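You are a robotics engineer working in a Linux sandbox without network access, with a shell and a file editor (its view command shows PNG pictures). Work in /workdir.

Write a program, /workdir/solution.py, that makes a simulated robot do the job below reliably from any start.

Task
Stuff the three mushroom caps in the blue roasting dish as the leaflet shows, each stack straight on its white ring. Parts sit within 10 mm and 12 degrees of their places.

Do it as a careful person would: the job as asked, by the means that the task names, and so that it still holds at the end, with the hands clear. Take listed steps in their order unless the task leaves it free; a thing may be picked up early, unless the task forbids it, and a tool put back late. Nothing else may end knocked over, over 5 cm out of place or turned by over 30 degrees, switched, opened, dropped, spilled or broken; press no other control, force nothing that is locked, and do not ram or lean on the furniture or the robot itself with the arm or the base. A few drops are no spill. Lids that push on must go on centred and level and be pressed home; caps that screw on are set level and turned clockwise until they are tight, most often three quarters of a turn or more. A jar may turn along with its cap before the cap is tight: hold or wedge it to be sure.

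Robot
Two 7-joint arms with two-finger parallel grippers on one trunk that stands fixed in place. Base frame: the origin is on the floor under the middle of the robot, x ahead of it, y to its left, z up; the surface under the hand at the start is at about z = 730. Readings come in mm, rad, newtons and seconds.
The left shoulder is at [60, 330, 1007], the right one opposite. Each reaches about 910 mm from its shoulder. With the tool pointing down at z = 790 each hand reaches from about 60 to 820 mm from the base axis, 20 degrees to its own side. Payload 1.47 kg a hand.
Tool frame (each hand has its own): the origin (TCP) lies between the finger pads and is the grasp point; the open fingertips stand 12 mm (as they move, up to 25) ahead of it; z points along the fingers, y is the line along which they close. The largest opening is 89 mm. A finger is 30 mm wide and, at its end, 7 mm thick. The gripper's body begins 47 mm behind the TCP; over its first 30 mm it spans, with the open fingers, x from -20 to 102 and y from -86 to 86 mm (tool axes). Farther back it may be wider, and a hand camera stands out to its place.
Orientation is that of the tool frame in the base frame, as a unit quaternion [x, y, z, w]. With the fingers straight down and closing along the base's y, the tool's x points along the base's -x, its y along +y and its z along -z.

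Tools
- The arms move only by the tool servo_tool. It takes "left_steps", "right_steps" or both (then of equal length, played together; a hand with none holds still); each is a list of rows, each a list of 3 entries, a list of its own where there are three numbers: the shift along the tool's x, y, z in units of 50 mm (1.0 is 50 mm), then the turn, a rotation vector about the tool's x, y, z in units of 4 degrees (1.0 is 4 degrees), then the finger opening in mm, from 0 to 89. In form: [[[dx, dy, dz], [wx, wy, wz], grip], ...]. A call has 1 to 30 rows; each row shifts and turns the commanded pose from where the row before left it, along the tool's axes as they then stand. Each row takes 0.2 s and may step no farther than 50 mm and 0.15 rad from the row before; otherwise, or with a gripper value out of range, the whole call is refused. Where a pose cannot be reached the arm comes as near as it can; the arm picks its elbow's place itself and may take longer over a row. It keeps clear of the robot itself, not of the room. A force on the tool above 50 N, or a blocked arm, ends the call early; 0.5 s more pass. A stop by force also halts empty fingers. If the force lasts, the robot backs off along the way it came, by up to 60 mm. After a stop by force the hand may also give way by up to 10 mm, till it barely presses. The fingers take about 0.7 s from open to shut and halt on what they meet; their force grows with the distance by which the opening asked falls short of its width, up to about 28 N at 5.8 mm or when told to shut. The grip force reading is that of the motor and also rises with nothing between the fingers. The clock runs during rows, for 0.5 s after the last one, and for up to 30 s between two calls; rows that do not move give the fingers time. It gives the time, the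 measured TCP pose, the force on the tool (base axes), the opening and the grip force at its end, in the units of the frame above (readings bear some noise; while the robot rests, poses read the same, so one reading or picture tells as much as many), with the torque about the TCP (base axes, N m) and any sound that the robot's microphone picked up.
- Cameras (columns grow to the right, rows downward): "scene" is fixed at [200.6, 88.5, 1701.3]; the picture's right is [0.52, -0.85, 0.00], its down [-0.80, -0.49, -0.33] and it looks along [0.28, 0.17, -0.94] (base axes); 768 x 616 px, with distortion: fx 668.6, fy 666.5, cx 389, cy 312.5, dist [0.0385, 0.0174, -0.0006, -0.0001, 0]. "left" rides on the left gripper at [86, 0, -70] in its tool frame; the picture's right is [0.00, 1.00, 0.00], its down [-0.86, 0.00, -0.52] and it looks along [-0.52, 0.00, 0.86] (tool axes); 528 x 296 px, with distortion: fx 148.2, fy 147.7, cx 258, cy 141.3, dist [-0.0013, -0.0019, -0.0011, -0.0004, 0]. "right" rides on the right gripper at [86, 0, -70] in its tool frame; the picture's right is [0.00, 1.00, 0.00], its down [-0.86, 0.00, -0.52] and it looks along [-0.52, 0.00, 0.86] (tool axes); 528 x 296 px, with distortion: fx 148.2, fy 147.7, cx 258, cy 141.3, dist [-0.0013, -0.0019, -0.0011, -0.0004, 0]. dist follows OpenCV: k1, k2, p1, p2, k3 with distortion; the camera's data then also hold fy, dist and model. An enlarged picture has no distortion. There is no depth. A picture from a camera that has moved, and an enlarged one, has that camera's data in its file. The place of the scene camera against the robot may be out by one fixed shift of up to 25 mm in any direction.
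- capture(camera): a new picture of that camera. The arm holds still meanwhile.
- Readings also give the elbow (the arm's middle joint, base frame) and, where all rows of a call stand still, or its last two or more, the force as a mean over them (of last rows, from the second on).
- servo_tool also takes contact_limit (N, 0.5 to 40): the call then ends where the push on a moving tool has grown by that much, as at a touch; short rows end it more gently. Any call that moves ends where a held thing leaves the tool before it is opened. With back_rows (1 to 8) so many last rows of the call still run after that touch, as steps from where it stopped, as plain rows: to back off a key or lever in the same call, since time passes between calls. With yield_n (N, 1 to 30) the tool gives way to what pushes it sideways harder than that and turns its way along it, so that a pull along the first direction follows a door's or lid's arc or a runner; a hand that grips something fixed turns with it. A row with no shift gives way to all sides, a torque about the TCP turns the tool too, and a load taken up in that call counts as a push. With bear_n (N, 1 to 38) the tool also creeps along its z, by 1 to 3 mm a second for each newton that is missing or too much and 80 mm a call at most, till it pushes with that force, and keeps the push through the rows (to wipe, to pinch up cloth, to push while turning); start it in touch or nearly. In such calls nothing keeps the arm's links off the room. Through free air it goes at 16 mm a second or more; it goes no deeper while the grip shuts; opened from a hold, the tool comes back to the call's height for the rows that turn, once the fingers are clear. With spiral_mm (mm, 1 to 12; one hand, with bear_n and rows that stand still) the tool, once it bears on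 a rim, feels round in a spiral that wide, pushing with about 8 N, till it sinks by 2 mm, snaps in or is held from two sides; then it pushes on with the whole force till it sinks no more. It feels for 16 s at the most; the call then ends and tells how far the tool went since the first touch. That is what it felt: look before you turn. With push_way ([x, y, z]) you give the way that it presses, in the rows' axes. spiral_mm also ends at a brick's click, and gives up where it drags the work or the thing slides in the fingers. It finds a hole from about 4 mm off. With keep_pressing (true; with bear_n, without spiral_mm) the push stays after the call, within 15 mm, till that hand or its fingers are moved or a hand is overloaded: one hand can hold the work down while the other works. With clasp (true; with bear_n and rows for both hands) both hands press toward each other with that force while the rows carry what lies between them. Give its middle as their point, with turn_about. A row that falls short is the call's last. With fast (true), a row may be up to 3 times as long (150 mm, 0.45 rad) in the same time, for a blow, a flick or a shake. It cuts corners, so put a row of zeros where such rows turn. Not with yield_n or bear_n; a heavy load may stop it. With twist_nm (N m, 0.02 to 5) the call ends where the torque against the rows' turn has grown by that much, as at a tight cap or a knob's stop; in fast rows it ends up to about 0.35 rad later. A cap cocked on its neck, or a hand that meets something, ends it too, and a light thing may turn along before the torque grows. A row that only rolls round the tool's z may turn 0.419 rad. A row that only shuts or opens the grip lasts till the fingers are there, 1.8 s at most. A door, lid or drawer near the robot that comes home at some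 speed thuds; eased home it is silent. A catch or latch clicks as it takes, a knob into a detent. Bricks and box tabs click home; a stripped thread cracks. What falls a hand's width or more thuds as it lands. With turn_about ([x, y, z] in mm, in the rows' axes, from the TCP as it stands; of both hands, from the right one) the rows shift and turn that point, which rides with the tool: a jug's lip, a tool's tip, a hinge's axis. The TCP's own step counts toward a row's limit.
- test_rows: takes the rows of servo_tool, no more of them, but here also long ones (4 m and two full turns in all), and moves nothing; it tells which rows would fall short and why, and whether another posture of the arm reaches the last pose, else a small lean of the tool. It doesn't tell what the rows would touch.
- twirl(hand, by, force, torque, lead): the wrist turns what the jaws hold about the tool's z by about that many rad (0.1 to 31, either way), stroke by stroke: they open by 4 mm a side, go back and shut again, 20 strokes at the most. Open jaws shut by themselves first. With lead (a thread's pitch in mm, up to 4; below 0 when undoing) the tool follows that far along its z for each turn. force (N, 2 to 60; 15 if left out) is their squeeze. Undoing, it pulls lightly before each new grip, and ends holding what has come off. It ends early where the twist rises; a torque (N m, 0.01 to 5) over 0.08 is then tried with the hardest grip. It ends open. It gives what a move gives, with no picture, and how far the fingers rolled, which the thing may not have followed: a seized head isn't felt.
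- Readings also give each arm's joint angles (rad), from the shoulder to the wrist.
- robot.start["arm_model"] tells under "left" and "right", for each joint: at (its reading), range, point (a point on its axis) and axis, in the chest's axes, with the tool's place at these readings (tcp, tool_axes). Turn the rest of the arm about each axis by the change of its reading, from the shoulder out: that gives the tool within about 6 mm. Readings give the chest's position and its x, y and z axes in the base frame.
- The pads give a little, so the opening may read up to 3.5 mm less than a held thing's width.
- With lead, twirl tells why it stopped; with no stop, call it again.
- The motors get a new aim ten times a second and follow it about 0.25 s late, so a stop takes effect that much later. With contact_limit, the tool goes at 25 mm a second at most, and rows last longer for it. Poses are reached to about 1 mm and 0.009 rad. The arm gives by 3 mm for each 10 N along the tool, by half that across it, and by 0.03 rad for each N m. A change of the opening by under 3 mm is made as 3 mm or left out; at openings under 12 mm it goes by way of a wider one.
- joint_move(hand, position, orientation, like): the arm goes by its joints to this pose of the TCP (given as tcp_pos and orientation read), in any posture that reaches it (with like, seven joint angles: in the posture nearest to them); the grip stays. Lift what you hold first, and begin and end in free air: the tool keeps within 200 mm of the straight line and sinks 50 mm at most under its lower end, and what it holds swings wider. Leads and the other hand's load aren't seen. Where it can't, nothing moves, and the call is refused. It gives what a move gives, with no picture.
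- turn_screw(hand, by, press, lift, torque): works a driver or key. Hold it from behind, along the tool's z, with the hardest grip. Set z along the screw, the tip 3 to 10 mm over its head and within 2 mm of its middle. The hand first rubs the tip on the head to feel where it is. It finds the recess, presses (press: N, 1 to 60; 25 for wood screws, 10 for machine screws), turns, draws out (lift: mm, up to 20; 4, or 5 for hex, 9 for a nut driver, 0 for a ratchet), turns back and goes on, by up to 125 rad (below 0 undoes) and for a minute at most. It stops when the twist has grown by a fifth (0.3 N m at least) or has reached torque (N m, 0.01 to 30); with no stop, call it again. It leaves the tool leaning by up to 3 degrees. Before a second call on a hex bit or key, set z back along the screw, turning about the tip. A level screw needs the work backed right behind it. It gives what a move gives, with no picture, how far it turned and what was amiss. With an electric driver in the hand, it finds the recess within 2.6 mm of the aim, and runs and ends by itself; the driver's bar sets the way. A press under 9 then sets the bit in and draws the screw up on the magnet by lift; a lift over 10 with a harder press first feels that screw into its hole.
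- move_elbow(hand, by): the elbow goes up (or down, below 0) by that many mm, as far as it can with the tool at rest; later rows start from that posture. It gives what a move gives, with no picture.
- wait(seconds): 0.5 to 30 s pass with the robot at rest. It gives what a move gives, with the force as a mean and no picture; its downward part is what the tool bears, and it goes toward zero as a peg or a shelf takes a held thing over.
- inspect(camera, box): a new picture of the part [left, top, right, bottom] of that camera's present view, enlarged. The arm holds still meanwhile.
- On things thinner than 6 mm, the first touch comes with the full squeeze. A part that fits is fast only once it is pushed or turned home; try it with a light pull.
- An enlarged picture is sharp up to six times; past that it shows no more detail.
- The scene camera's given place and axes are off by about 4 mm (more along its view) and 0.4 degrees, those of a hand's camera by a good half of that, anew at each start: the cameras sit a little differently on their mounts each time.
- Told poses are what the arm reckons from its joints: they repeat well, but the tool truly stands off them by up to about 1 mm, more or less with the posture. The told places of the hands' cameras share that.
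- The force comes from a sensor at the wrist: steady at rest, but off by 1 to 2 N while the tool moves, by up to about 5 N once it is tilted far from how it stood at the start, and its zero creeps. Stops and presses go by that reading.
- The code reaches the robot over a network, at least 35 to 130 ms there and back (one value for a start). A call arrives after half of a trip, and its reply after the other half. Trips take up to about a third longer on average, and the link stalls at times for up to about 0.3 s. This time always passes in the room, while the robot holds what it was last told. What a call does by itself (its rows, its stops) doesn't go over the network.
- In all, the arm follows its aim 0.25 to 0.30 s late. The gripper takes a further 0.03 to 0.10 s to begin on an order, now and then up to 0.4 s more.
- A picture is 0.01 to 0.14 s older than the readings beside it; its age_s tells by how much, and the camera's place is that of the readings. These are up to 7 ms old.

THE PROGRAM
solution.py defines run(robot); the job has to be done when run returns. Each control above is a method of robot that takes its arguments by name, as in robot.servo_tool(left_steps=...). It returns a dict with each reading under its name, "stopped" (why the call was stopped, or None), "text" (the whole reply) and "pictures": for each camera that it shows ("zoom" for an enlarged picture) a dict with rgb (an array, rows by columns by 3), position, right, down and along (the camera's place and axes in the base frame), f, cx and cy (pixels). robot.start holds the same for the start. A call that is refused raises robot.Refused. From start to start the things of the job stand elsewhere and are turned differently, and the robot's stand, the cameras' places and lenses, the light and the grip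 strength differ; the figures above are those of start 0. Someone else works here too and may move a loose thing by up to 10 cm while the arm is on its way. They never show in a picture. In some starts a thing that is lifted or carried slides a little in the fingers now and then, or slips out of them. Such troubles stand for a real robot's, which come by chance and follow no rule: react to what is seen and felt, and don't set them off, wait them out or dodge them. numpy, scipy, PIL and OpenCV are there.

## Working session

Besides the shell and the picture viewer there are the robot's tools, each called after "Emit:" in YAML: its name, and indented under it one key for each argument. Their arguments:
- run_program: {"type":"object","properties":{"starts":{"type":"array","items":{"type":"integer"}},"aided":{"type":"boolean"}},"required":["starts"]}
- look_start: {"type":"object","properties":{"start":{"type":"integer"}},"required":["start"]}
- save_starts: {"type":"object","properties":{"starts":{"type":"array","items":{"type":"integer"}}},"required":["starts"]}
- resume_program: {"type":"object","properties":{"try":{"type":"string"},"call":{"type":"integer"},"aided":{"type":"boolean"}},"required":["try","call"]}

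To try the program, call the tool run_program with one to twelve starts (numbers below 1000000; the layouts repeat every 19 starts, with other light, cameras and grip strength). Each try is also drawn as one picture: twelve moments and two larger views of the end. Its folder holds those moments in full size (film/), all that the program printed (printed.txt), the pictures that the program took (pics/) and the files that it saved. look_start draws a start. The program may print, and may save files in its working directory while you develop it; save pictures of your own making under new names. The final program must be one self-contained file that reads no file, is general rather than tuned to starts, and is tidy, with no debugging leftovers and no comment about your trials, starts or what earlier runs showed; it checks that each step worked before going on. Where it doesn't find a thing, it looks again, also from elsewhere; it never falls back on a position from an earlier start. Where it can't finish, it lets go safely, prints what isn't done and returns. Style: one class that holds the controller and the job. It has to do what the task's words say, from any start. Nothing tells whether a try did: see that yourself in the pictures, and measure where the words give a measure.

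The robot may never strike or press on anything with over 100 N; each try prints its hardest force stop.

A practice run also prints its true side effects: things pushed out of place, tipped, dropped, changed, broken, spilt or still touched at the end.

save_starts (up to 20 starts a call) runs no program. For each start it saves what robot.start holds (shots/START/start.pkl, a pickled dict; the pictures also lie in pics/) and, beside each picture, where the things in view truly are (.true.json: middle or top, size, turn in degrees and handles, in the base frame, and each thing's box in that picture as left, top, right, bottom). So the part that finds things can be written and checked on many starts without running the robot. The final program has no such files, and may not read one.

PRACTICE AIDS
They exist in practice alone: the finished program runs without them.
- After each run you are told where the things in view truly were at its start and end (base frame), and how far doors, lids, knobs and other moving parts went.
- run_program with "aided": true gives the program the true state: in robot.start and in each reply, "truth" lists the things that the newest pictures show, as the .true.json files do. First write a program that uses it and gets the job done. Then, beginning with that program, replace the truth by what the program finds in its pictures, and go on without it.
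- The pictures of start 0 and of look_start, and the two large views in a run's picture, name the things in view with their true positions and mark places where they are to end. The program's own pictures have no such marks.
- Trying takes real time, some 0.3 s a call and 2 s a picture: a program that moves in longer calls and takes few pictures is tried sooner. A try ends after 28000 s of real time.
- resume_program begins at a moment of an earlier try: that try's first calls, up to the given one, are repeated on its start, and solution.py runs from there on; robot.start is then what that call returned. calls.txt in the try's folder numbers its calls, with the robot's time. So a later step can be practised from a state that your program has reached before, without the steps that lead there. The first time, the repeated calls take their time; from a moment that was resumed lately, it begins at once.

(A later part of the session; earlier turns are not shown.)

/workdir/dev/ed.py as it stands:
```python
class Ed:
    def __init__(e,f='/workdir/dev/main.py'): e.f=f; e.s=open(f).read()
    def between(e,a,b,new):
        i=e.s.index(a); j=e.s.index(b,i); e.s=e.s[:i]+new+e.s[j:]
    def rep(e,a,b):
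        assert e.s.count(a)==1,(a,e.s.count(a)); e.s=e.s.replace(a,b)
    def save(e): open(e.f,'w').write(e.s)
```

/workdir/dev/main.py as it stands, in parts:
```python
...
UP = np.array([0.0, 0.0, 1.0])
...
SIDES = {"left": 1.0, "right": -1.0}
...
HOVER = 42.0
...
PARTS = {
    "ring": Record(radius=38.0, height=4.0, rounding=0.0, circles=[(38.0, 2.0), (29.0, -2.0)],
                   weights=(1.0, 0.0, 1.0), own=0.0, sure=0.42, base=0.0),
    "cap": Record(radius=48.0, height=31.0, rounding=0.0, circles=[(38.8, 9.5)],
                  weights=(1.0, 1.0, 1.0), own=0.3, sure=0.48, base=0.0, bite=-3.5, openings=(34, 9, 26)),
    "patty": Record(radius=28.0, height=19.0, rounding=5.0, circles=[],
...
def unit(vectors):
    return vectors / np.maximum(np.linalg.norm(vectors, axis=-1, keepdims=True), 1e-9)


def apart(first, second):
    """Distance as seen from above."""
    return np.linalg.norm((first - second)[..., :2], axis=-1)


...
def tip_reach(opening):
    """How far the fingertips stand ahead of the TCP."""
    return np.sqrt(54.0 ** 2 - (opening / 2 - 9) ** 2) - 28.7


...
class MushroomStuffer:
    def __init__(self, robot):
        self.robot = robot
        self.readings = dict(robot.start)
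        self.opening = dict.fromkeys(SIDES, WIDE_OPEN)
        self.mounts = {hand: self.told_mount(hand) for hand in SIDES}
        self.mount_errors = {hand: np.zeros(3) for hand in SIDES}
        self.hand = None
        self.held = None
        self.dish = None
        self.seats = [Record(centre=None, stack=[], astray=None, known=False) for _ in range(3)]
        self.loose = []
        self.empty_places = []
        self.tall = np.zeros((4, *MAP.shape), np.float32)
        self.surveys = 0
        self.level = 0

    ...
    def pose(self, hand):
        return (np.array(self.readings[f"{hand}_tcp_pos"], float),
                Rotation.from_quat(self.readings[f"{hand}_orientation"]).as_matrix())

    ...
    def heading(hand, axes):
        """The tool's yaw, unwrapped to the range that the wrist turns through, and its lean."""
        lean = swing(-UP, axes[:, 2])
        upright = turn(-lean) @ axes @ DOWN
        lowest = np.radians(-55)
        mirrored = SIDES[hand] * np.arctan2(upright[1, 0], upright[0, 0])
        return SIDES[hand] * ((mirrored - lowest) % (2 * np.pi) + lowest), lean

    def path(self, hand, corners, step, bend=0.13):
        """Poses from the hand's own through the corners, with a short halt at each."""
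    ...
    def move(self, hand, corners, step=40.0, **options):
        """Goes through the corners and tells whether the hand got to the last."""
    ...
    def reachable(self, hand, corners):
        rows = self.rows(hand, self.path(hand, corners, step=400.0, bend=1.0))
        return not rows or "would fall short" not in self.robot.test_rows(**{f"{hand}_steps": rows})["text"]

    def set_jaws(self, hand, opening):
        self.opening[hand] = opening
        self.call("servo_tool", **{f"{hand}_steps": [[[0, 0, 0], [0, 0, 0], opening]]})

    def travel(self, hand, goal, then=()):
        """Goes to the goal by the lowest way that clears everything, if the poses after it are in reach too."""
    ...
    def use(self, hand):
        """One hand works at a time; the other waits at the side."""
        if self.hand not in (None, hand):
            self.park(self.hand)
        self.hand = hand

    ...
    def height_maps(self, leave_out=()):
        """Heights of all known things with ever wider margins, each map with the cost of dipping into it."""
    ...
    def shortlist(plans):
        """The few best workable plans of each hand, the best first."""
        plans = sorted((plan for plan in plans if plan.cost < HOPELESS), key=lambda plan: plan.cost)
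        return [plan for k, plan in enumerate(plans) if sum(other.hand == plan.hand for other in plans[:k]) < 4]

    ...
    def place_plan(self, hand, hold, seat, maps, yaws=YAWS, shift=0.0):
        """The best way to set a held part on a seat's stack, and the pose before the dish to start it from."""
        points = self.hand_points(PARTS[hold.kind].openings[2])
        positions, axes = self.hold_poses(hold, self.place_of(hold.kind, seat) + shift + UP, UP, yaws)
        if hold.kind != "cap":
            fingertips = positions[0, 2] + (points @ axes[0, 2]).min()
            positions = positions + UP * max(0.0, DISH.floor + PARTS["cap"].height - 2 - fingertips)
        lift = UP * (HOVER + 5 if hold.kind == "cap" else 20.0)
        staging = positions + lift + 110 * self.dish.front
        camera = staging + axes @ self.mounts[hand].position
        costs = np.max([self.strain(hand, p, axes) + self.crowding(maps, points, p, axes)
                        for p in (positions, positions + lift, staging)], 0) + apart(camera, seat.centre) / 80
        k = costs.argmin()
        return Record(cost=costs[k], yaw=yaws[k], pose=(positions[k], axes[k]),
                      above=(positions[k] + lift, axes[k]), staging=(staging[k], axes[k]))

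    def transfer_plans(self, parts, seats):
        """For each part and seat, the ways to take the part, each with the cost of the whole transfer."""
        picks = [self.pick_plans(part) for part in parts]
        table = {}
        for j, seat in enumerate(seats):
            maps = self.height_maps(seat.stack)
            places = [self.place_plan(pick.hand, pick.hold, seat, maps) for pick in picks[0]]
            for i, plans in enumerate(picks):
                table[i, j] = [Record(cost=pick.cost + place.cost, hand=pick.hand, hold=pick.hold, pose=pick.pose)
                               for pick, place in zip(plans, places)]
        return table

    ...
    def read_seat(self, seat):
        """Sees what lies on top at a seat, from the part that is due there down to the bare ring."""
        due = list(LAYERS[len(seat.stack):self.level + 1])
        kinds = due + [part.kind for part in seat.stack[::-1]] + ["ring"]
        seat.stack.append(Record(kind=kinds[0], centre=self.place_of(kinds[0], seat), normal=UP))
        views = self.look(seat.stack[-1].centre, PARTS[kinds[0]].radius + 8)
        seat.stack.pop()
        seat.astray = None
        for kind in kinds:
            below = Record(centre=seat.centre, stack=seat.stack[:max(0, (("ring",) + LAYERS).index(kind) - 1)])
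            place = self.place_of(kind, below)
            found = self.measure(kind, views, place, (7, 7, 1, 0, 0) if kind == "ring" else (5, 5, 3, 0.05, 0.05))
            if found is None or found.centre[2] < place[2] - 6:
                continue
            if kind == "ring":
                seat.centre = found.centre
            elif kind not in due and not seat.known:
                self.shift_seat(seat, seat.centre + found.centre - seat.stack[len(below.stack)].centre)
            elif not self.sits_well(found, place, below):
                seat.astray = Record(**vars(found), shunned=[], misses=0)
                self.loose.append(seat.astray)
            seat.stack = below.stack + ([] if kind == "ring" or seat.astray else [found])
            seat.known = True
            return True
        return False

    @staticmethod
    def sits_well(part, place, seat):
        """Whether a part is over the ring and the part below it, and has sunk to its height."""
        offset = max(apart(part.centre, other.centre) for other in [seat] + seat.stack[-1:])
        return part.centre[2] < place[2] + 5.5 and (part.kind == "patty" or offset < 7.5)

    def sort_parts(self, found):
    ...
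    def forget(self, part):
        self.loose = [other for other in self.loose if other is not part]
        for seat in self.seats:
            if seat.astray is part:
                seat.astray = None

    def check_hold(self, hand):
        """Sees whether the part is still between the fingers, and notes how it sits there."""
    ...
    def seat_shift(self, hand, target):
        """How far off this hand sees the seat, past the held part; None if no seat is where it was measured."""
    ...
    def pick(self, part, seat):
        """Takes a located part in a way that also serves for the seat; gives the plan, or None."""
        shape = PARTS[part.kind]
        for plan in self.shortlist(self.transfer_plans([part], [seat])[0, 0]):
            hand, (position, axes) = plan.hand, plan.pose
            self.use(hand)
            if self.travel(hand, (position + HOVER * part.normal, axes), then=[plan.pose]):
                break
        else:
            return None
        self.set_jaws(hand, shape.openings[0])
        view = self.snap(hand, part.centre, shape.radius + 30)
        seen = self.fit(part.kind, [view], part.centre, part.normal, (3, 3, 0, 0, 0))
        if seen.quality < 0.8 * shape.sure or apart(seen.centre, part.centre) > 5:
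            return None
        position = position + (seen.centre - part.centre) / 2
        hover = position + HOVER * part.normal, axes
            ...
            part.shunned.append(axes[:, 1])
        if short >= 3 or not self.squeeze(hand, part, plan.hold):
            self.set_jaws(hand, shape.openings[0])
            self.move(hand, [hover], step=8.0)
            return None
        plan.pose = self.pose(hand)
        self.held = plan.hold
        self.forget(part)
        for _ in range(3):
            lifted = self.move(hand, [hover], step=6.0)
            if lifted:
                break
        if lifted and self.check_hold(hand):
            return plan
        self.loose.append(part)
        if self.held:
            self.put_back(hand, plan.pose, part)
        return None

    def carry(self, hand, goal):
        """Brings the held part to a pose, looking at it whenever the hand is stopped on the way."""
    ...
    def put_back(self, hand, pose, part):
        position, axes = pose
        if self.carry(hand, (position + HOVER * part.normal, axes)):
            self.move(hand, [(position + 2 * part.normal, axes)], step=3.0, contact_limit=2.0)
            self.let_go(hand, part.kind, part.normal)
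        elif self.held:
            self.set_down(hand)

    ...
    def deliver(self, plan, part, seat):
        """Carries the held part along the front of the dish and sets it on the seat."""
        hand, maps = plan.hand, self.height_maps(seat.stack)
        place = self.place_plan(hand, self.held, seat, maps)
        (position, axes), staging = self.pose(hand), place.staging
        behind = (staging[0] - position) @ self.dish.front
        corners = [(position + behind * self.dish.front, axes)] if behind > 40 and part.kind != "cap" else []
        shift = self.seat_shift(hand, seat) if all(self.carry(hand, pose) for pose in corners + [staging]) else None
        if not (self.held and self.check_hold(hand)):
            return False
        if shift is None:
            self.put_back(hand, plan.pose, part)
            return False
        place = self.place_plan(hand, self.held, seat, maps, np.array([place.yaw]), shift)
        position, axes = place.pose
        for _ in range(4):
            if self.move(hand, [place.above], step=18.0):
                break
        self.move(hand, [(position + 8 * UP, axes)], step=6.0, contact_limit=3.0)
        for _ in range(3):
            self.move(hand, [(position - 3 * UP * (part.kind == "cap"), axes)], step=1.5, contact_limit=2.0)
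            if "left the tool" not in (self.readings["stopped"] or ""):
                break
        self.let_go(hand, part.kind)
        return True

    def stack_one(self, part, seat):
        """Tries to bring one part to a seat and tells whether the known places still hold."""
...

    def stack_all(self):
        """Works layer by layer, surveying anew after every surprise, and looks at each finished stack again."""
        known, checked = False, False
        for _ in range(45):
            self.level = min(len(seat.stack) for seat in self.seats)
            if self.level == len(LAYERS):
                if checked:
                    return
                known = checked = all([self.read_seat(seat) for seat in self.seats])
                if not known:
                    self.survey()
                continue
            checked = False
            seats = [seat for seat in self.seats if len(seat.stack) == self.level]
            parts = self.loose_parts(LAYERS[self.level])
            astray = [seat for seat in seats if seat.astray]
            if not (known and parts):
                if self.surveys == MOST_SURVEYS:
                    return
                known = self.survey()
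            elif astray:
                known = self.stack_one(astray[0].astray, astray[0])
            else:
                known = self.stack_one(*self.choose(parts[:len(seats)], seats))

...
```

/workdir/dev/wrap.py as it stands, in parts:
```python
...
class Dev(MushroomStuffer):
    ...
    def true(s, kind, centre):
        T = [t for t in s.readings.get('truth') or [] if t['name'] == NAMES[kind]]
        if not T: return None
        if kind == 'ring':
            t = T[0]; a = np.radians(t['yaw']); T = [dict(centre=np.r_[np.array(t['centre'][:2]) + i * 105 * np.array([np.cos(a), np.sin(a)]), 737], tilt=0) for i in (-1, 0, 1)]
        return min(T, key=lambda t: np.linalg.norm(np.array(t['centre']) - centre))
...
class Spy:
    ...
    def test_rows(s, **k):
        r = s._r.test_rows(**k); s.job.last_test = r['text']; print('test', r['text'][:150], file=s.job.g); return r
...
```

```bash
cd /workdir; cp dev/main.py dev/main_022.py; cat > /tmp/e.py <<'EOF'
import sys;sys.path.insert(0,'/workdir/dev')
from ed import Ed
e=Ed()
e.rep("""        self.seats = [Record(centre=None, stack=[], astray=None, known=False) for _ in range(3)]
""","""        self.seats = [Record(centre=None, stack=[], known=False, astray=None, shunned=[], mends=0) for _ in range(3)]
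""")
e.rep("""        return not rows or "would fall short" not in self.robot.test_rows(**{f"{hand}_steps": rows})["text"]
""","""        try:
            return not rows or "would fall short" not in self.robot.test_rows(**{f"{hand}_steps": rows})["text"]
        except self.robot.Refused:
            return False
""")
e.rep("""            maps = self.height_maps(seat.stack)
            places = [self.place_plan(pick.hand, pick.hold, seat, maps) for pick in picks[0]]
            for i, plans in enumerate(picks):
                table[i, j] = [Record(cost=pick.cost + place.cost, hand=pick.hand, hold=pick.hold, pose=pick.pose)
                               for pick, place in zip(plans, places)]
""","""            maps = self.height_maps(seat.stack + parts)
            places = [self.place_plan(pick.hand, pick.hold, seat, maps) for pick in picks[0]]
            for i, plans in enumerate(picks):
                table[i, j] = [Record(cost=pick.cost + place.cost, hand=pick.hand, hold=pick.hold, pose=pick.pose,
                                      onward=[place.staging, place.pose]) for pick, place in zip(plans, places)]
""")
e.rep("""        return Record(cost=costs[k], yaw=yaws[k], pose=(positions[k], axes[k]),
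""","""        return Record(cost=costs[k], hand=hand, yaw=yaws[k], pose=(positions[k], axes[k]),
""")
e.rep("""        for plan in self.shortlist(self.transfer_plans([part], [seat])[0, 0]):
            hand, (position, axes) = plan.hand, plan.pose
            self.use(hand)
            if self.travel(hand, (position + HOVER * part.normal, axes), then=[plan.pose]):
                break
""","""        for ahead, plan in product((True, False), self.shortlist(self.transfer_plans([part], [seat])[0, 0])):
            hand, (position, axes) = plan.hand, plan.pose
            hover = position + HOVER * part.normal, axes
            self.use(hand)
            if self.travel(hand, hover, then=[plan.pose, hover, *plan.onward] if ahead else [plan.pose]):
                break
""")
e.between("""        shift = self.seat_shift(hand, seat) if all(""","""        self.move(hand, [(position + 8 * UP""","""        shift = self.seat_shift(hand, seat) if all(self.carry(hand, pose) for pose in corners + [staging]) else None
        if not (self.held and self.check_hold(hand)):
            return False
        if shift is not None:
            place = self.place_plan(hand, self.held, seat, maps, np.array([place.yaw]), shift)
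        if shift is None or not (self.reachable(hand, [place.above, place.pose])
                                 and any(self.move(hand, [place.above], step=18.0) for _ in range(4))):
            self.put_back(hand, plan.pose, part)
            part.shunned.append(plan.pose[1][:, 1])
            self.loose.append(part)
            return False
        position, axes = place.pose
""")
e.rep("""        for _ in range(3):
            lifted = self.move(hand, [hover], step=6.0)
            if lifted:
                break
        if lifted and self.check_hold(hand):
            return plan
""","""        if any(self.move(hand, [hover], step=6.0) for _ in range(3)) and self.check_hold(hand):
            return plan
""")
e.rep("""        seat.stack.pop()
        seat.astray = None
""","""        seat.stack.pop()
        self.forget(seat.astray)
""")
e.rep("""            elif not self.sits_well(found, place, below):
                seat.astray = Record(**vars(found), shunned=[], misses=0)
""","""            elif not self.sits_well(found, place, below, min(6.5 + seat.mends / 2, 9.0)):
                seat.astray = Record(**vars(found), shunned=seat.shunned, misses=0)
""")
e.rep("""    def sits_well(part, place, seat):
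""","""    def sits_well(part, place, seat, tolerance):
""")
e.rep("""        return part.centre[2] < place[2] + 5.5 and (part.kind == "patty" or offset < 7.5)
""","""        return part.centre[2] < place[2] + 5.5 and offset < tolerance
""")
e.rep("""    def stack_all(self):
""","""    def slide(self, patty, seat):
        \"\"\"Draws a patty to the middle of its cap under light fingertips, as no finger fits in beside it.\"\"\"
        opening, maps = 16, self.height_maps(seat.stack + [patty])
        touch = Record(kind="patty", centre=UP * (tip_reach(opening) + PARTS["patty"].height / 2), normal=-UP)
        way = ((seat.centre + seat.stack[-1].centre) / 2 - patty.centre) * [1, 1, 0]
        for plan in self.shortlist([self.place_plan(hand, touch, seat, maps) for hand in SIDES]):
            hand, axes = plan.hand, plan.pose[1]
            top = patty.centre - axes @ touch.centre
            self.use(hand)
            self.set_jaws(hand, opening)
            if self.travel(hand, (top + 30 * UP, axes), then=[(top, axes), plan.pose]):
                self.move(hand, [(top + 12 * UP, axes)], step=6.0, contact_limit=2.0)
                self.move(hand, [(top - 4 * UP, axes)], step=1.5, contact_limit=2.0)
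                self.move(hand, [(self.pose(hand)[0] + way, axes)], step=1.0, bear_n=3.0)
                self.move(hand, [(self.pose(hand)[0] + HOVER * UP, axes)], step=8.0)
                return True
        return False

    def mend(self, seat):
        \"\"\"Sets right a part that lies badly on its seat and tells whether the known places still hold.\"\"\"
        part = seat.astray
        seat.mends += 1
        in_cap = part.kind == "patty" and apart(part.centre, seat.stack[-1].centre) < 24
        known = self.slide(part, seat) if in_cap else self.stack_one(part, seat)
        self.forget(part)
        return self.read_seat(seat) and known

    def stack_all(self):
""")
e.rep("known = self.stack_one(astray[0].astray, astray[0])","known = self.mend(astray[0])")
e.save()
EOF
python3 /tmp/e.py; awk 'length>120{print FILENAME": "FNR": "length}' dev/main.py
cat > dev/exp_resume.py <<'EOF'


def run(robot):
    spy = Spy(robot); spy.start = dict(robot.start); P = {}
    for h in SIDES: r = robot.capture(camera=h); P[h] = r['pictures'][h]; spy.start.update(r)
    spy.start['pictures'] = P
    s = Dev(spy); spy.job = s; s.hand = 'left'
    seat = s.seats[0]; seat.centre = np.array([630.3, 107.1, 737]); seat.stack = [Record(kind='cap', centre=np.array([631., 108, 750]), normal=UP), Record(kind='patty', centre=np.array([627., 98, 758]), normal=UP)]
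    s.dish = Record(centre=np.array([638, 213, 752.]), along=unit(np.array([.05, 1, 0])), front=unit(np.array([-1, .05, 0])))
    t = s.true('tomato', np.array([326, 220, 745.]))
    part = Record(kind='tomato', centre=np.array([326, 220.5, 745.5]), normal=unit(np.array([-np.sin(.35), 0, np.cos(.35)])), shunned=[], misses=0)
    for plan in sorted(s.transfer_plans([part], [seat])[0, 0], key=lambda p: p.cost)[:9]:
        p, R = plan.pose; hover = p + HOVER * part.normal, R
        if plan.hand == 'left':
            print(plan.hand, round(plan.cost, 1), plan.hold.normal, np.degrees(s.heading('left', R)[0]).round(), s.reachable('left', [hover, plan.pose, hover]), s.reachable('left', [hover, plan.pose, hover, *plan.onward]), s.last_test[:150])
        else: print(plan.hand, plan.cost)
EOF
cat dev/main.py dev/wrap.py dev/exp_resume.py > solution.py; sed -n 660,668p runs/022_start152/calls.txt
```

```text
660 731.1 s test_rows
661 733.1 s servo_tool
662 733.2 s inspect
663 733.3 s test_rows
664 734.7 s servo_tool
665 734.8 s inspect
666 736.6 s test_rows
667 738.5 s servo_tool
668 739.7 s servo_tool
```

Emit:
resume_program:
  try: "022_start152"
  call: 664
  aided: true

```text
start 152: the program ran to its end; ended at 727 s after 16 calls; force stops 0; side effects: none; picture: runs/023_start152/film.png
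truly, at the start (base frame, mm): roasting dish middle [638.0, 213.0, 741.0], turned -93.0 degrees; mushroom cap middle [485.0, 366.0, 745.0], turned 91.0 degrees; lamb patty middle [464.0, -48.0, 747.0], turned 89.0 degrees; tomato slice middle [404.0, 467.0, 736.0], turned -14.0 degrees; goat cheese round middle [324.0, 52.0, 746.0], turned -164.0 degrees; mushroom cap middle [479.0, 202.0, 745.0], turned 126.0 degrees; lamb patty middle [547.0, -80.0, 747.0], turned 8.0 degrees; tomato slice middle [326.0, 220.0, 745.0], turned 149.0 degrees; goat cheese round middle [332.0, -21.0, 748.0], turned -52.0 degrees; mushroom cap middle [469.0, 58.0, 745.0], turned -175.0 degrees; lamb patty middle [644.0, -41.0, 747.0], turned -46.0 degrees; tomato slice middle [367.0, 134.0, 746.0], turned 140.0 degrees; goat cheese round middle [399.0, -100.0, 748.0], turned 163.0 degrees; lamb skewer middle [594.0, 487.0, 829.0], turned 90.0 degrees; lamb skewer middle [589.0, 551.0, 829.0], turned -176.0 degrees; lamb skewer middle [658.0, 487.0, 829.0], turned 137.0 degrees
truly, at the end (base frame, mm): roasting dish middle [638.0, 213.0, 741.0], turned -93.0 degrees; mushroom cap middle [630.0, 108.0, 751.0], turned 11.0 degrees; lamb patty middle [641.0, 212.0, 758.0], turned 150.0 degrees; tomato slice middle [643.0, 322.0, 774.0], turned -54.0 degrees; goat cheese round middle [324.0, 52.0, 746.0], turned -164.0 degrees; mushroom cap middle [646.0, 321.0, 751.0], turned 115.0 degrees; lamb patty middle [626.0, 98.0, 759.0], turned 83.0 degrees; tomato slice middle [326.0, 220.0, 745.0], turned 149.0 degrees; goat cheese round middle [332.0, -21.0, 748.0], turned -52.0 degrees; mushroom cap middle [640.0, 212.0, 750.0], turned -153.0 degrees; lamb patty middle [644.0, 321.0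, 759.0], turned 44.0 degrees; tomato slice middle [640.0, 215.0, 774.0], turned 140.0 degrees; goat cheese round middle [399.0, -100.0, 748.0], turned 163.0 degrees; topping board middle [367.0, 115.0, 735.0], turned -90.0 degrees; patty board middle [547.0, -48.0, 734.0], turned -91.0 degrees; mixing wheel middle [392.0, -375.0, 754.0], turned 90.0 degrees
left 4.7 [ 0.  0. -1.] 180.0 True True every row is in reach
left 4.8 [-0.2  0.  -1. ] 180.0 True True every row is in reach
left 5.3 [-0.3  0.  -0.9] 180.0 True True every row is in reach
left 6.8 [ 0.2  0.  -1. ] 0.0 True True every row is in reach
left 7.3 [ 0.3  0.  -0.9] 0.0 True True every row is in reach
left 7.6 [ 0.5  0.  -0.9] 0.0 True True every row is in reach
right 9.19311793899294
left 9.2 [ 0.6  0.  -0.8] 0.0 True True every row is in reach
right 10.663067210365194
```

```bash
cd /workdir; wc -l dev/main.py; sed -n 1,330p dev/main.py
```

```text
1039 dev/main.py
"""Stuffs three mushroom caps: a cap, a patty, a tomato slice and a cheese round on each white ring.

Lengths are in mm, in the base frame. A pose is a pair of the TCP's position and the tool's axes.
"""
from contextlib import suppress
from itertools import permutations, product
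from types import SimpleNamespace as Record

import cv2
import numpy as np
from scipy.spatial import KDTree
from scipy.spatial.transform import Rotation

TABLE = 730.0
UP = np.array([0.0, 0.0, 1.0])
DOWN = np.diag([-1.0, 1.0, -1.0])
SIDES = {"left": 1.0, "right": -1.0}
SHOULDER = np.array([60.0, 330.0, 1007.0])
PARKING = np.array([250.0, 570.0, 1020.0])
PARKED_JOINTS = [-0.9, -0.3, 0.0, 1.5, 0.0, 1.2, -2.5]
WIDE_OPEN = 89
HOVER = 42.0
HOPELESS = 100.0
FELT = 0.35
MOST_SURVEYS = 12
YAWS = np.radians(np.arange(0, 360, 10))
DISH = Record(length=335.0, width=125.0, floor=TABLE + 5, rim=TABLE + 22, spacing=105.0)
MAP = Record(origin=np.array([50.0, -850.0]), cell=2.0, shape=(550, 850))
LAYERS = ("cap", "patty", "tomato", "cheese")

# rounding and circles give the edges that a picture shows, weights and own how they are scored,
# and sure the least score of a true match. base is the part's foot over the dish's floor in a stack.
# The fingertips end bite below the part's middle. openings: to come down, to hold, to let go.
PARTS = {
    "ring": Record(radius=38.0, height=4.0, rounding=0.0, circles=[(38.0, 2.0), (29.0, -2.0)],
                   weights=(1.0, 0.0, 1.0), own=0.0, sure=0.42, base=0.0),
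    "cap": Record(radius=48.0, height=31.0, rounding=0.0, circles=[(38.8, 9.5)],
                  weights=(1.0, 1.0, 1.0), own=0.3, sure=0.48, base=0.0, bite=-3.5, openings=(34, 9, 26)),
    "patty": Record(radius=28.0, height=19.0, rounding=5.0, circles=[],
                    weights=(0.7, 1.0, 0.7), own=0.3, sure=0.42, base=14.0, bite=4.0, openings=(70, 55, 61)),
    "tomato": Record(radius=25.0, height=13.2, rounding=1.0, circles=[],
                     weights=(0.3, 1.0, 0.5), own=0.5, sure=0.65, base=32.4, bite=4.0, openings=(64, 48, 58)),
    "cheese": Record(radius=19.9, height=16.0, rounding=2.0, circles=[],
                     weights=(0.7, 0.5, 1.5), own=0.3, sure=0.52, base=45.0, bite=5.0, openings=(53, 37, 48)),
}


def unit(vectors):
    return vectors / np.maximum(np.linalg.norm(vectors, axis=-1, keepdims=True), 1e-9)


def apart(first, second):
    """Distance as seen from above."""
    return np.linalg.norm((first - second)[..., :2], axis=-1)


def angle(first, second):
    return np.degrees(np.arccos(np.clip(first @ second, -1, 1)))


def soft(value, width):
    return 0.5 + 0.5 * np.tanh(value / width)


def turn(vector):
    return Rotation.from_rotvec(vector).as_matrix()


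def swing(source, target):
    """Rotation vector of the shortest turn from one direction to another."""
    return unit(np.cross(source, target)) * np.radians(angle(source, target))


def tip_reach(opening):
    """How far the fingertips stand ahead of the TCP."""
    return np.sqrt(54.0 ** 2 - (opening / 2 - 9) ** 2) - 28.7


def circle(centre, normal, radius, count=24):
    steps = np.arange(count) * 2 * np.pi / count
    return centre + radius * np.c_[np.cos(steps), np.sin(steps), np.zeros(count)] @ turn(swing(UP, normal)).T


def rims(part):
    """Points round the foot and the top of a part."""
    shape = PARTS[part.kind]
    return np.concatenate([circle(part.centre + end * shape.height / 2 * part.normal, part.normal, shape.radius)
                           for end in (-1, 1)])


class MushroomStuffer:
    def __init__(self, robot):
        self.robot = robot
        self.readings = dict(robot.start)
        self.opening = dict.fromkeys(SIDES, WIDE_OPEN)
        self.mounts = {hand: self.told_mount(hand) for hand in SIDES}
        self.mount_errors = {hand: np.zeros(3) for hand in SIDES}
        self.hand = None
        self.held = None
        self.dish = None
        self.seats = [Record(centre=None, stack=[], known=False, astray=None, shunned=[], mends=0) for _ in range(3)]
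        self.loose = []
        self.empty_places = []
        self.tall = np.zeros((4, *MAP.shape), np.float32)
        self.surveys = 0
        self.level = 0

    # ------------------------------------------------------------------ moving

    def call(self, control, **arguments):
        reply = getattr(self.robot, control)(**arguments)
        self.readings.update(reply)
        return reply

    def pose(self, hand):
        return (np.array(self.readings[f"{hand}_tcp_pos"], float),
                Rotation.from_quat(self.readings[f"{hand}_orientation"]).as_matrix())

    @staticmethod
    def heading(hand, axes):
        """The tool's yaw, unwrapped to the range that the wrist turns through, and its lean."""
        lean = swing(-UP, axes[:, 2])
        upright = turn(-lean) @ axes @ DOWN
        lowest = np.radians(-55)
        mirrored = SIDES[hand] * np.arctan2(upright[1, 0], upright[0, 0])
        return SIDES[hand] * ((mirrored - lowest) % (2 * np.pi) + lowest), lean

    def path(self, hand, corners, step, bend=0.13):
        """Poses from the hand's own through the corners, with a short halt at each."""
        poses, (position, axes) = [], self.pose(hand)
        for goal, goal_axes in corners:
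            (yaw, lean), (goal_yaw, goal_lean) = self.heading(hand, axes), self.heading(hand, goal_axes)
            count = max(np.linalg.norm(goal - position) / step,
                        (abs(goal_yaw - yaw) + np.linalg.norm(goal_lean - lean)) / bend)
            if count > 0.02:
                poses += poses[-1:]
                for share in np.linspace(0, 1, int(np.ceil(count)) + 1)[1:]:
                    poses.append((position + share * (goal - position),
                                  turn(lean + share * (goal_lean - lean))
                                  @ turn(UP * (yaw + share * (goal_yaw - yaw))) @ DOWN))
                position, axes = goal, goal_axes
        return poses

    def rows(self, hand, poses):
        rows, (position, axes) = [], self.pose(hand)
        for goal, goal_axes in poses:
            twist = Rotation.from_matrix(axes.T @ goal_axes).as_rotvec(degrees=True)
            rows.append([((goal - position) @ axes / 50).tolist(), (twist / 4).tolist(), self.opening[hand]])
            position, axes = goal, goal_axes
        return rows

    def move(self, hand, corners, step=40.0, **options):
        """Goes through the corners and tells whether the hand got to the last."""
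        rows = self.rows(hand, self.path(hand, corners, step))
        for first in range(0, len(rows), 30):
            if self.call("servo_tool", **{f"{hand}_steps": rows[first:first + 30]}, **options)["stopped"]:
                return False
        position, axes = self.pose(hand)
        goal, goal_axes = corners[-1]
        return np.linalg.norm(position - goal) < 10 and np.abs(axes - goal_axes).max() < 0.06

    def reachable(self, hand, corners):
        rows = self.rows(hand, self.path(hand, corners, step=400.0, bend=1.0))
        try:
            return not rows or "would fall short" not in self.robot.test_rows(**{f"{hand}_steps": rows})["text"]
        except self.robot.Refused:
            return False

    def set_jaws(self, hand, opening):
        self.opening[hand] = opening
        self.call("servo_tool", **{f"{hand}_steps": [[[0, 0, 0], [0, 0, 0], opening]]})

    def travel(self, hand, goal, then=()):
        """Goes to the goal by the lowest way that clears everything, if the poses after it are in reach too."""
        start, maps = self.pose(hand), self.height_maps()
        points = self.hand_points(self.opening[hand])
        if self.held:
            points = np.r_[points, rims(self.held)]
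        ways = []
        for height in np.arange(min(start[0][2], goal[0][2]), max(start[0][2], goal[0][2], TABLE + 250) + 1, 10.0):
            corners = [(np.r_[p[:2], max(p[2], height)], axes) for p, axes in (start, goal)] + [goal]
            positions, axes = (np.array(a) for a in zip(goal, *self.path(hand, corners, step=15.0)))
            rising = (apart(positions, start[0]) < 1) & (abs(axes - start[1]).max((1, 2)) < 0.01)
            crowding = self.crowding(maps, points, positions, axes) * ~rising
            if crowding.max() < HOPELESS:
                ways.append((crowding.max() + crowding.sum() / 5 + height / 150, height, corners))
        for _, _, corners in sorted(ways)[:2]:
            if self.reachable(hand, corners + list(then)):
                return self.move(hand, corners, step=22.0 if self.held else 45.0)
        return False

    def park(self, hand):
        """Draws the hand in and to its side, and sets the elbow upright there."""
        position, axes = self.pose(hand)
        goal, goal_axes = PARKING * [1, SIDES[hand], 1], turn(UP * SIDES[hand] * np.pi / 2) @ DOWN
        if np.linalg.norm(position - goal) < 15:
            return
        upright, height = turn(UP * self.heading(hand, axes)[0]) @ DOWN, max(position[2], TABLE + 240)
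        drawn_in = np.r_[np.clip(position[0], 330.0, 400.0), SIDES[hand] * max(SIDES[hand] * position[1], 0.0), height]
        if not self.travel(hand, (drawn_in, upright)):
            self.move(hand, [(np.r_[position[:2], height], axes)], step=20.0)
            self.move(hand, [(drawn_in, upright)], step=20.0, contact_limit=10.0)
        self.opening[hand] = WIDE_OPEN
        self.move(hand, [(goal, goal_axes)], step=48.0)
        joints = np.array(self.readings[f"{hand}_joint angles"])
        if abs(joints - PARKED_JOINTS).max() > 0.6 and self.pose(hand)[0][2] > TABLE + 260:
            with suppress(self.robot.Refused):
                self.call("joint_move", hand=hand, position=goal.tolist(), like=PARKED_JOINTS,
                          orientation=Rotation.from_matrix(goal_axes).as_quat().tolist())

    def use(self, hand):
        """One hand works at a time; the other waits at the side."""
        if self.hand not in (None, hand):
            self.park(self.hand)
        self.hand = hand

    # ---------------------------------------------------------------- pictures

    def told_mount(self, hand):
        """The hand camera with its place and axes in the tool frame."""
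        position, axes = self.pose(hand)
        mount = self.make_view(self.robot.start["pictures"][hand])
        mount.position, mount.axes = (mount.position - position) @ axes, mount.axes @ axes
        return mount

    @staticmethod
    def project(view, points):
        local = (np.asarray(points) - view.position) @ view.axes.T
        depth = np.maximum(local[..., 2], 1.0)
        x, y = local[..., 0] / depth, local[..., 1] / depth
        spread = np.minimum(x * x + y * y, 5.0)
        gain = 1 + view.dist[0] * spread + view.dist[1] * spread ** 2
        return np.stack([view.cx + view.fx * x * gain, view.cy + view.fy * y * gain], -1)

    def sample(self, view, image, points):
        return cv2.remap(image, self.project(view, points).astype(np.float32), None, cv2.INTER_LINEAR)

    @staticmethod
    def make_view(picture):
        """A picture with its camera, its tones (light, rose, warm) and a mask of what isn't covered."""
        red, green, blue = np.log(picture["rgb"].astype(np.float32) + 10).transpose(2, 0, 1)
        return Record(position=np.array(picture["position"], float), rgb=picture["rgb"],
                      axes=np.array([picture[key] for key in ("right", "down", "along")], float),
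                      fx=picture["f"], fy=picture.get("fy", picture["f"]), cx=picture["cx"], cy=picture["cy"],
                      dist=picture.get("dist", (0.0, 0.0)), clear=np.ones(red.shape, np.float32),
                      tone=np.dstack([(red + green + blue) / 3, red + blue - 2 * green, red - blue]))

    def cover(self, view, points):
        """Masks what lies behind these points of the tool frame."""
        pixels = self.project(view, view.pose[0] + np.array(points) @ view.pose[1].T)
        cv2.fillConvexPoly(view.clear, cv2.convexHull(pixels.astype(np.int32)), 0)

    def hand_view(self, hand, picture, pose, opening):
        view = self.make_view(picture)
        view.pose, view.opening = pose, opening
        view.position = view.position + pose[1] @ self.mount_errors[hand]
        gap, tip = opening / 2, tip_reach(opening)
        self.cover(view, list(product((-20, 32), (-62, 62), (-46, -56))))
        pad = [(gap - 1, tip + 1), (gap + 9, tip + 1), (gap - 1, tip - 50), (gap + 19, tip - 32)]
        link = [(gap - 3, tip - 50), (gap + 22, tip - 34), (85, -50), (20, -50)]
        for side, profile in product((-1, 1), (pad, link)):
            self.cover(view, [(x, side * y, z) for x in (-17, 17) for y, z in profile])
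        return view

    def snap(self, hand, point=None, radius=0.0):
        """A view from the hand: the whole picture, or enlarged round a point."""
        if point is None:
            picture = self.call("capture", camera=hand)["pictures"][hand]
        else:
            mount, (position, axes) = self.mounts[hand], self.pose(hand)
            local = (point - position) @ axes
            size = np.array(mount.rgb.shape[1::-1])
            depth = max((local - mount.position) @ mount.axes[2], 50.0)
            middle = np.clip(self.project(mount, local), 10, size - 10)
            half = mount.fx * radius / depth * size / size[1]
            box = np.r_[np.maximum(middle - half, 0), np.minimum(middle + half, size)]
            picture = self.call("inspect", camera=hand, box=box.astype(int).tolist())["pictures"]["zoom"]
        return self.hand_view(hand, picture, self.pose(hand), self.readings[f"{hand}_grip_width"])

    def mount_error(self, view):
        """How far the camera sits off the view's place (tool axes), from the edges of the open fingers."""
        gap, tip = view.opening / 2 + 0.75, tip_reach(view.opening)
        edges = [((15, gap + 2.5, tip), (15, gap + 6, tip), (0.5, 0, 0.5)),
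                 ((10, gap, tip - 0.8), (-11, gap, tip - 0.8), (0, -1, 0)),
                 ((15, gap + 7, tip - 3), (15, gap + 7, tip - 15), (0, 1, 0)),
                 ((-15, gap, tip - 5), (-15, gap, tip - 20), (0, -1, 0))]
        points = np.concatenate([np.linspace(first, last, 8) for first, last, _ in edges])
        outward = np.repeat([out for _, _, out in edges], 8, axis=0)
        position, axes = view.pose
        points, outward = (np.r_[one, one * [1, -1, 1]] @ axes.T for one in (points, outward))
        cube = np.array(list(product(np.linspace(-1, 1, 13), repeat=3)))
        error = np.zeros(3)
        for span, width in ((9.0, 1.5), (3.0, 0.6), (1.0, 0.4)):
            light = cv2.GaussianBlur(view.rgb.mean(2).astype(np.float32), (0, 0), max(0.7, width * view.fx / 160))
            guesses = error + span * cube
            seen = position + points - (guesses @ axes.T)[:, None]
            inner, outer, beyond = (self.sample(view, light, seen + k * outward) for k in (-width, width, 3.0))
            error = guesses[((outer - inner) / (beyond + 30)).clip(-1, 1).mean(1).argmax()]
        return error

    def stereo(self, first, second):
        """Points in space from two views taken side by side."""
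        if (second.position - first.position) @ first.axes[0] < 0:
            first, second = second, first
        baseline = np.linalg.norm(second.position - first.position)
        right = unit(second.position - first.position)
        down = unit(np.cross(first.axes[2], right))
        rows, columns = np.mgrid[-140:110, -330:270]
        rays = (columns[..., None] * right + rows[..., None] * down) / first.fx + np.cross(right, down)
        images, clear = [], []
        for view in (first, second):
            far = view.position + 1000 * rays
            images.append(self.sample(view, view.rgb, far))
            clear.append(self.sample(view, cv2.erode(view.clear, np.ones((5, 5)), borderValue=0), far) > 0.99)
        matcher = cv2.StereoSGBM_create(0, 64, 5, P1=400, P2=2400, disp12MaxDiff=1, uniquenessRatio=12,
                                        speckleWindowSize=40, speckleRange=1)
        shift = matcher.compute(*images) / 16.0
        grey = cv2.GaussianBlur(images[0].mean(2), (0, 0), 1.0)
        texture = cv2.blur(np.abs(cv2.Sobel(grey, -1, 1, 0)) / 8, (5, 5))
        partner = np.take_along_axis(clear[1], (columns + 330 - shift).astype(int).clip(0, 599), 1)
        good = (shift > 5) & (texture > 1.5) & clear[0] & partner
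        points = first.position + rays[good] * (first.fx * baseline / shift[good])[:, None]
        return points[np.linalg.norm(points - first.position, axis=1) > 170]

    # ---------------------------------------------------------- finding things

    @staticmethod
    def likeness(kind, tone):
        """How well a tone matches the colour of a kind of thing, from 0 to 1."""
        light, rose, warm = tone[..., 0], tone[..., 1], tone[..., 2]
```

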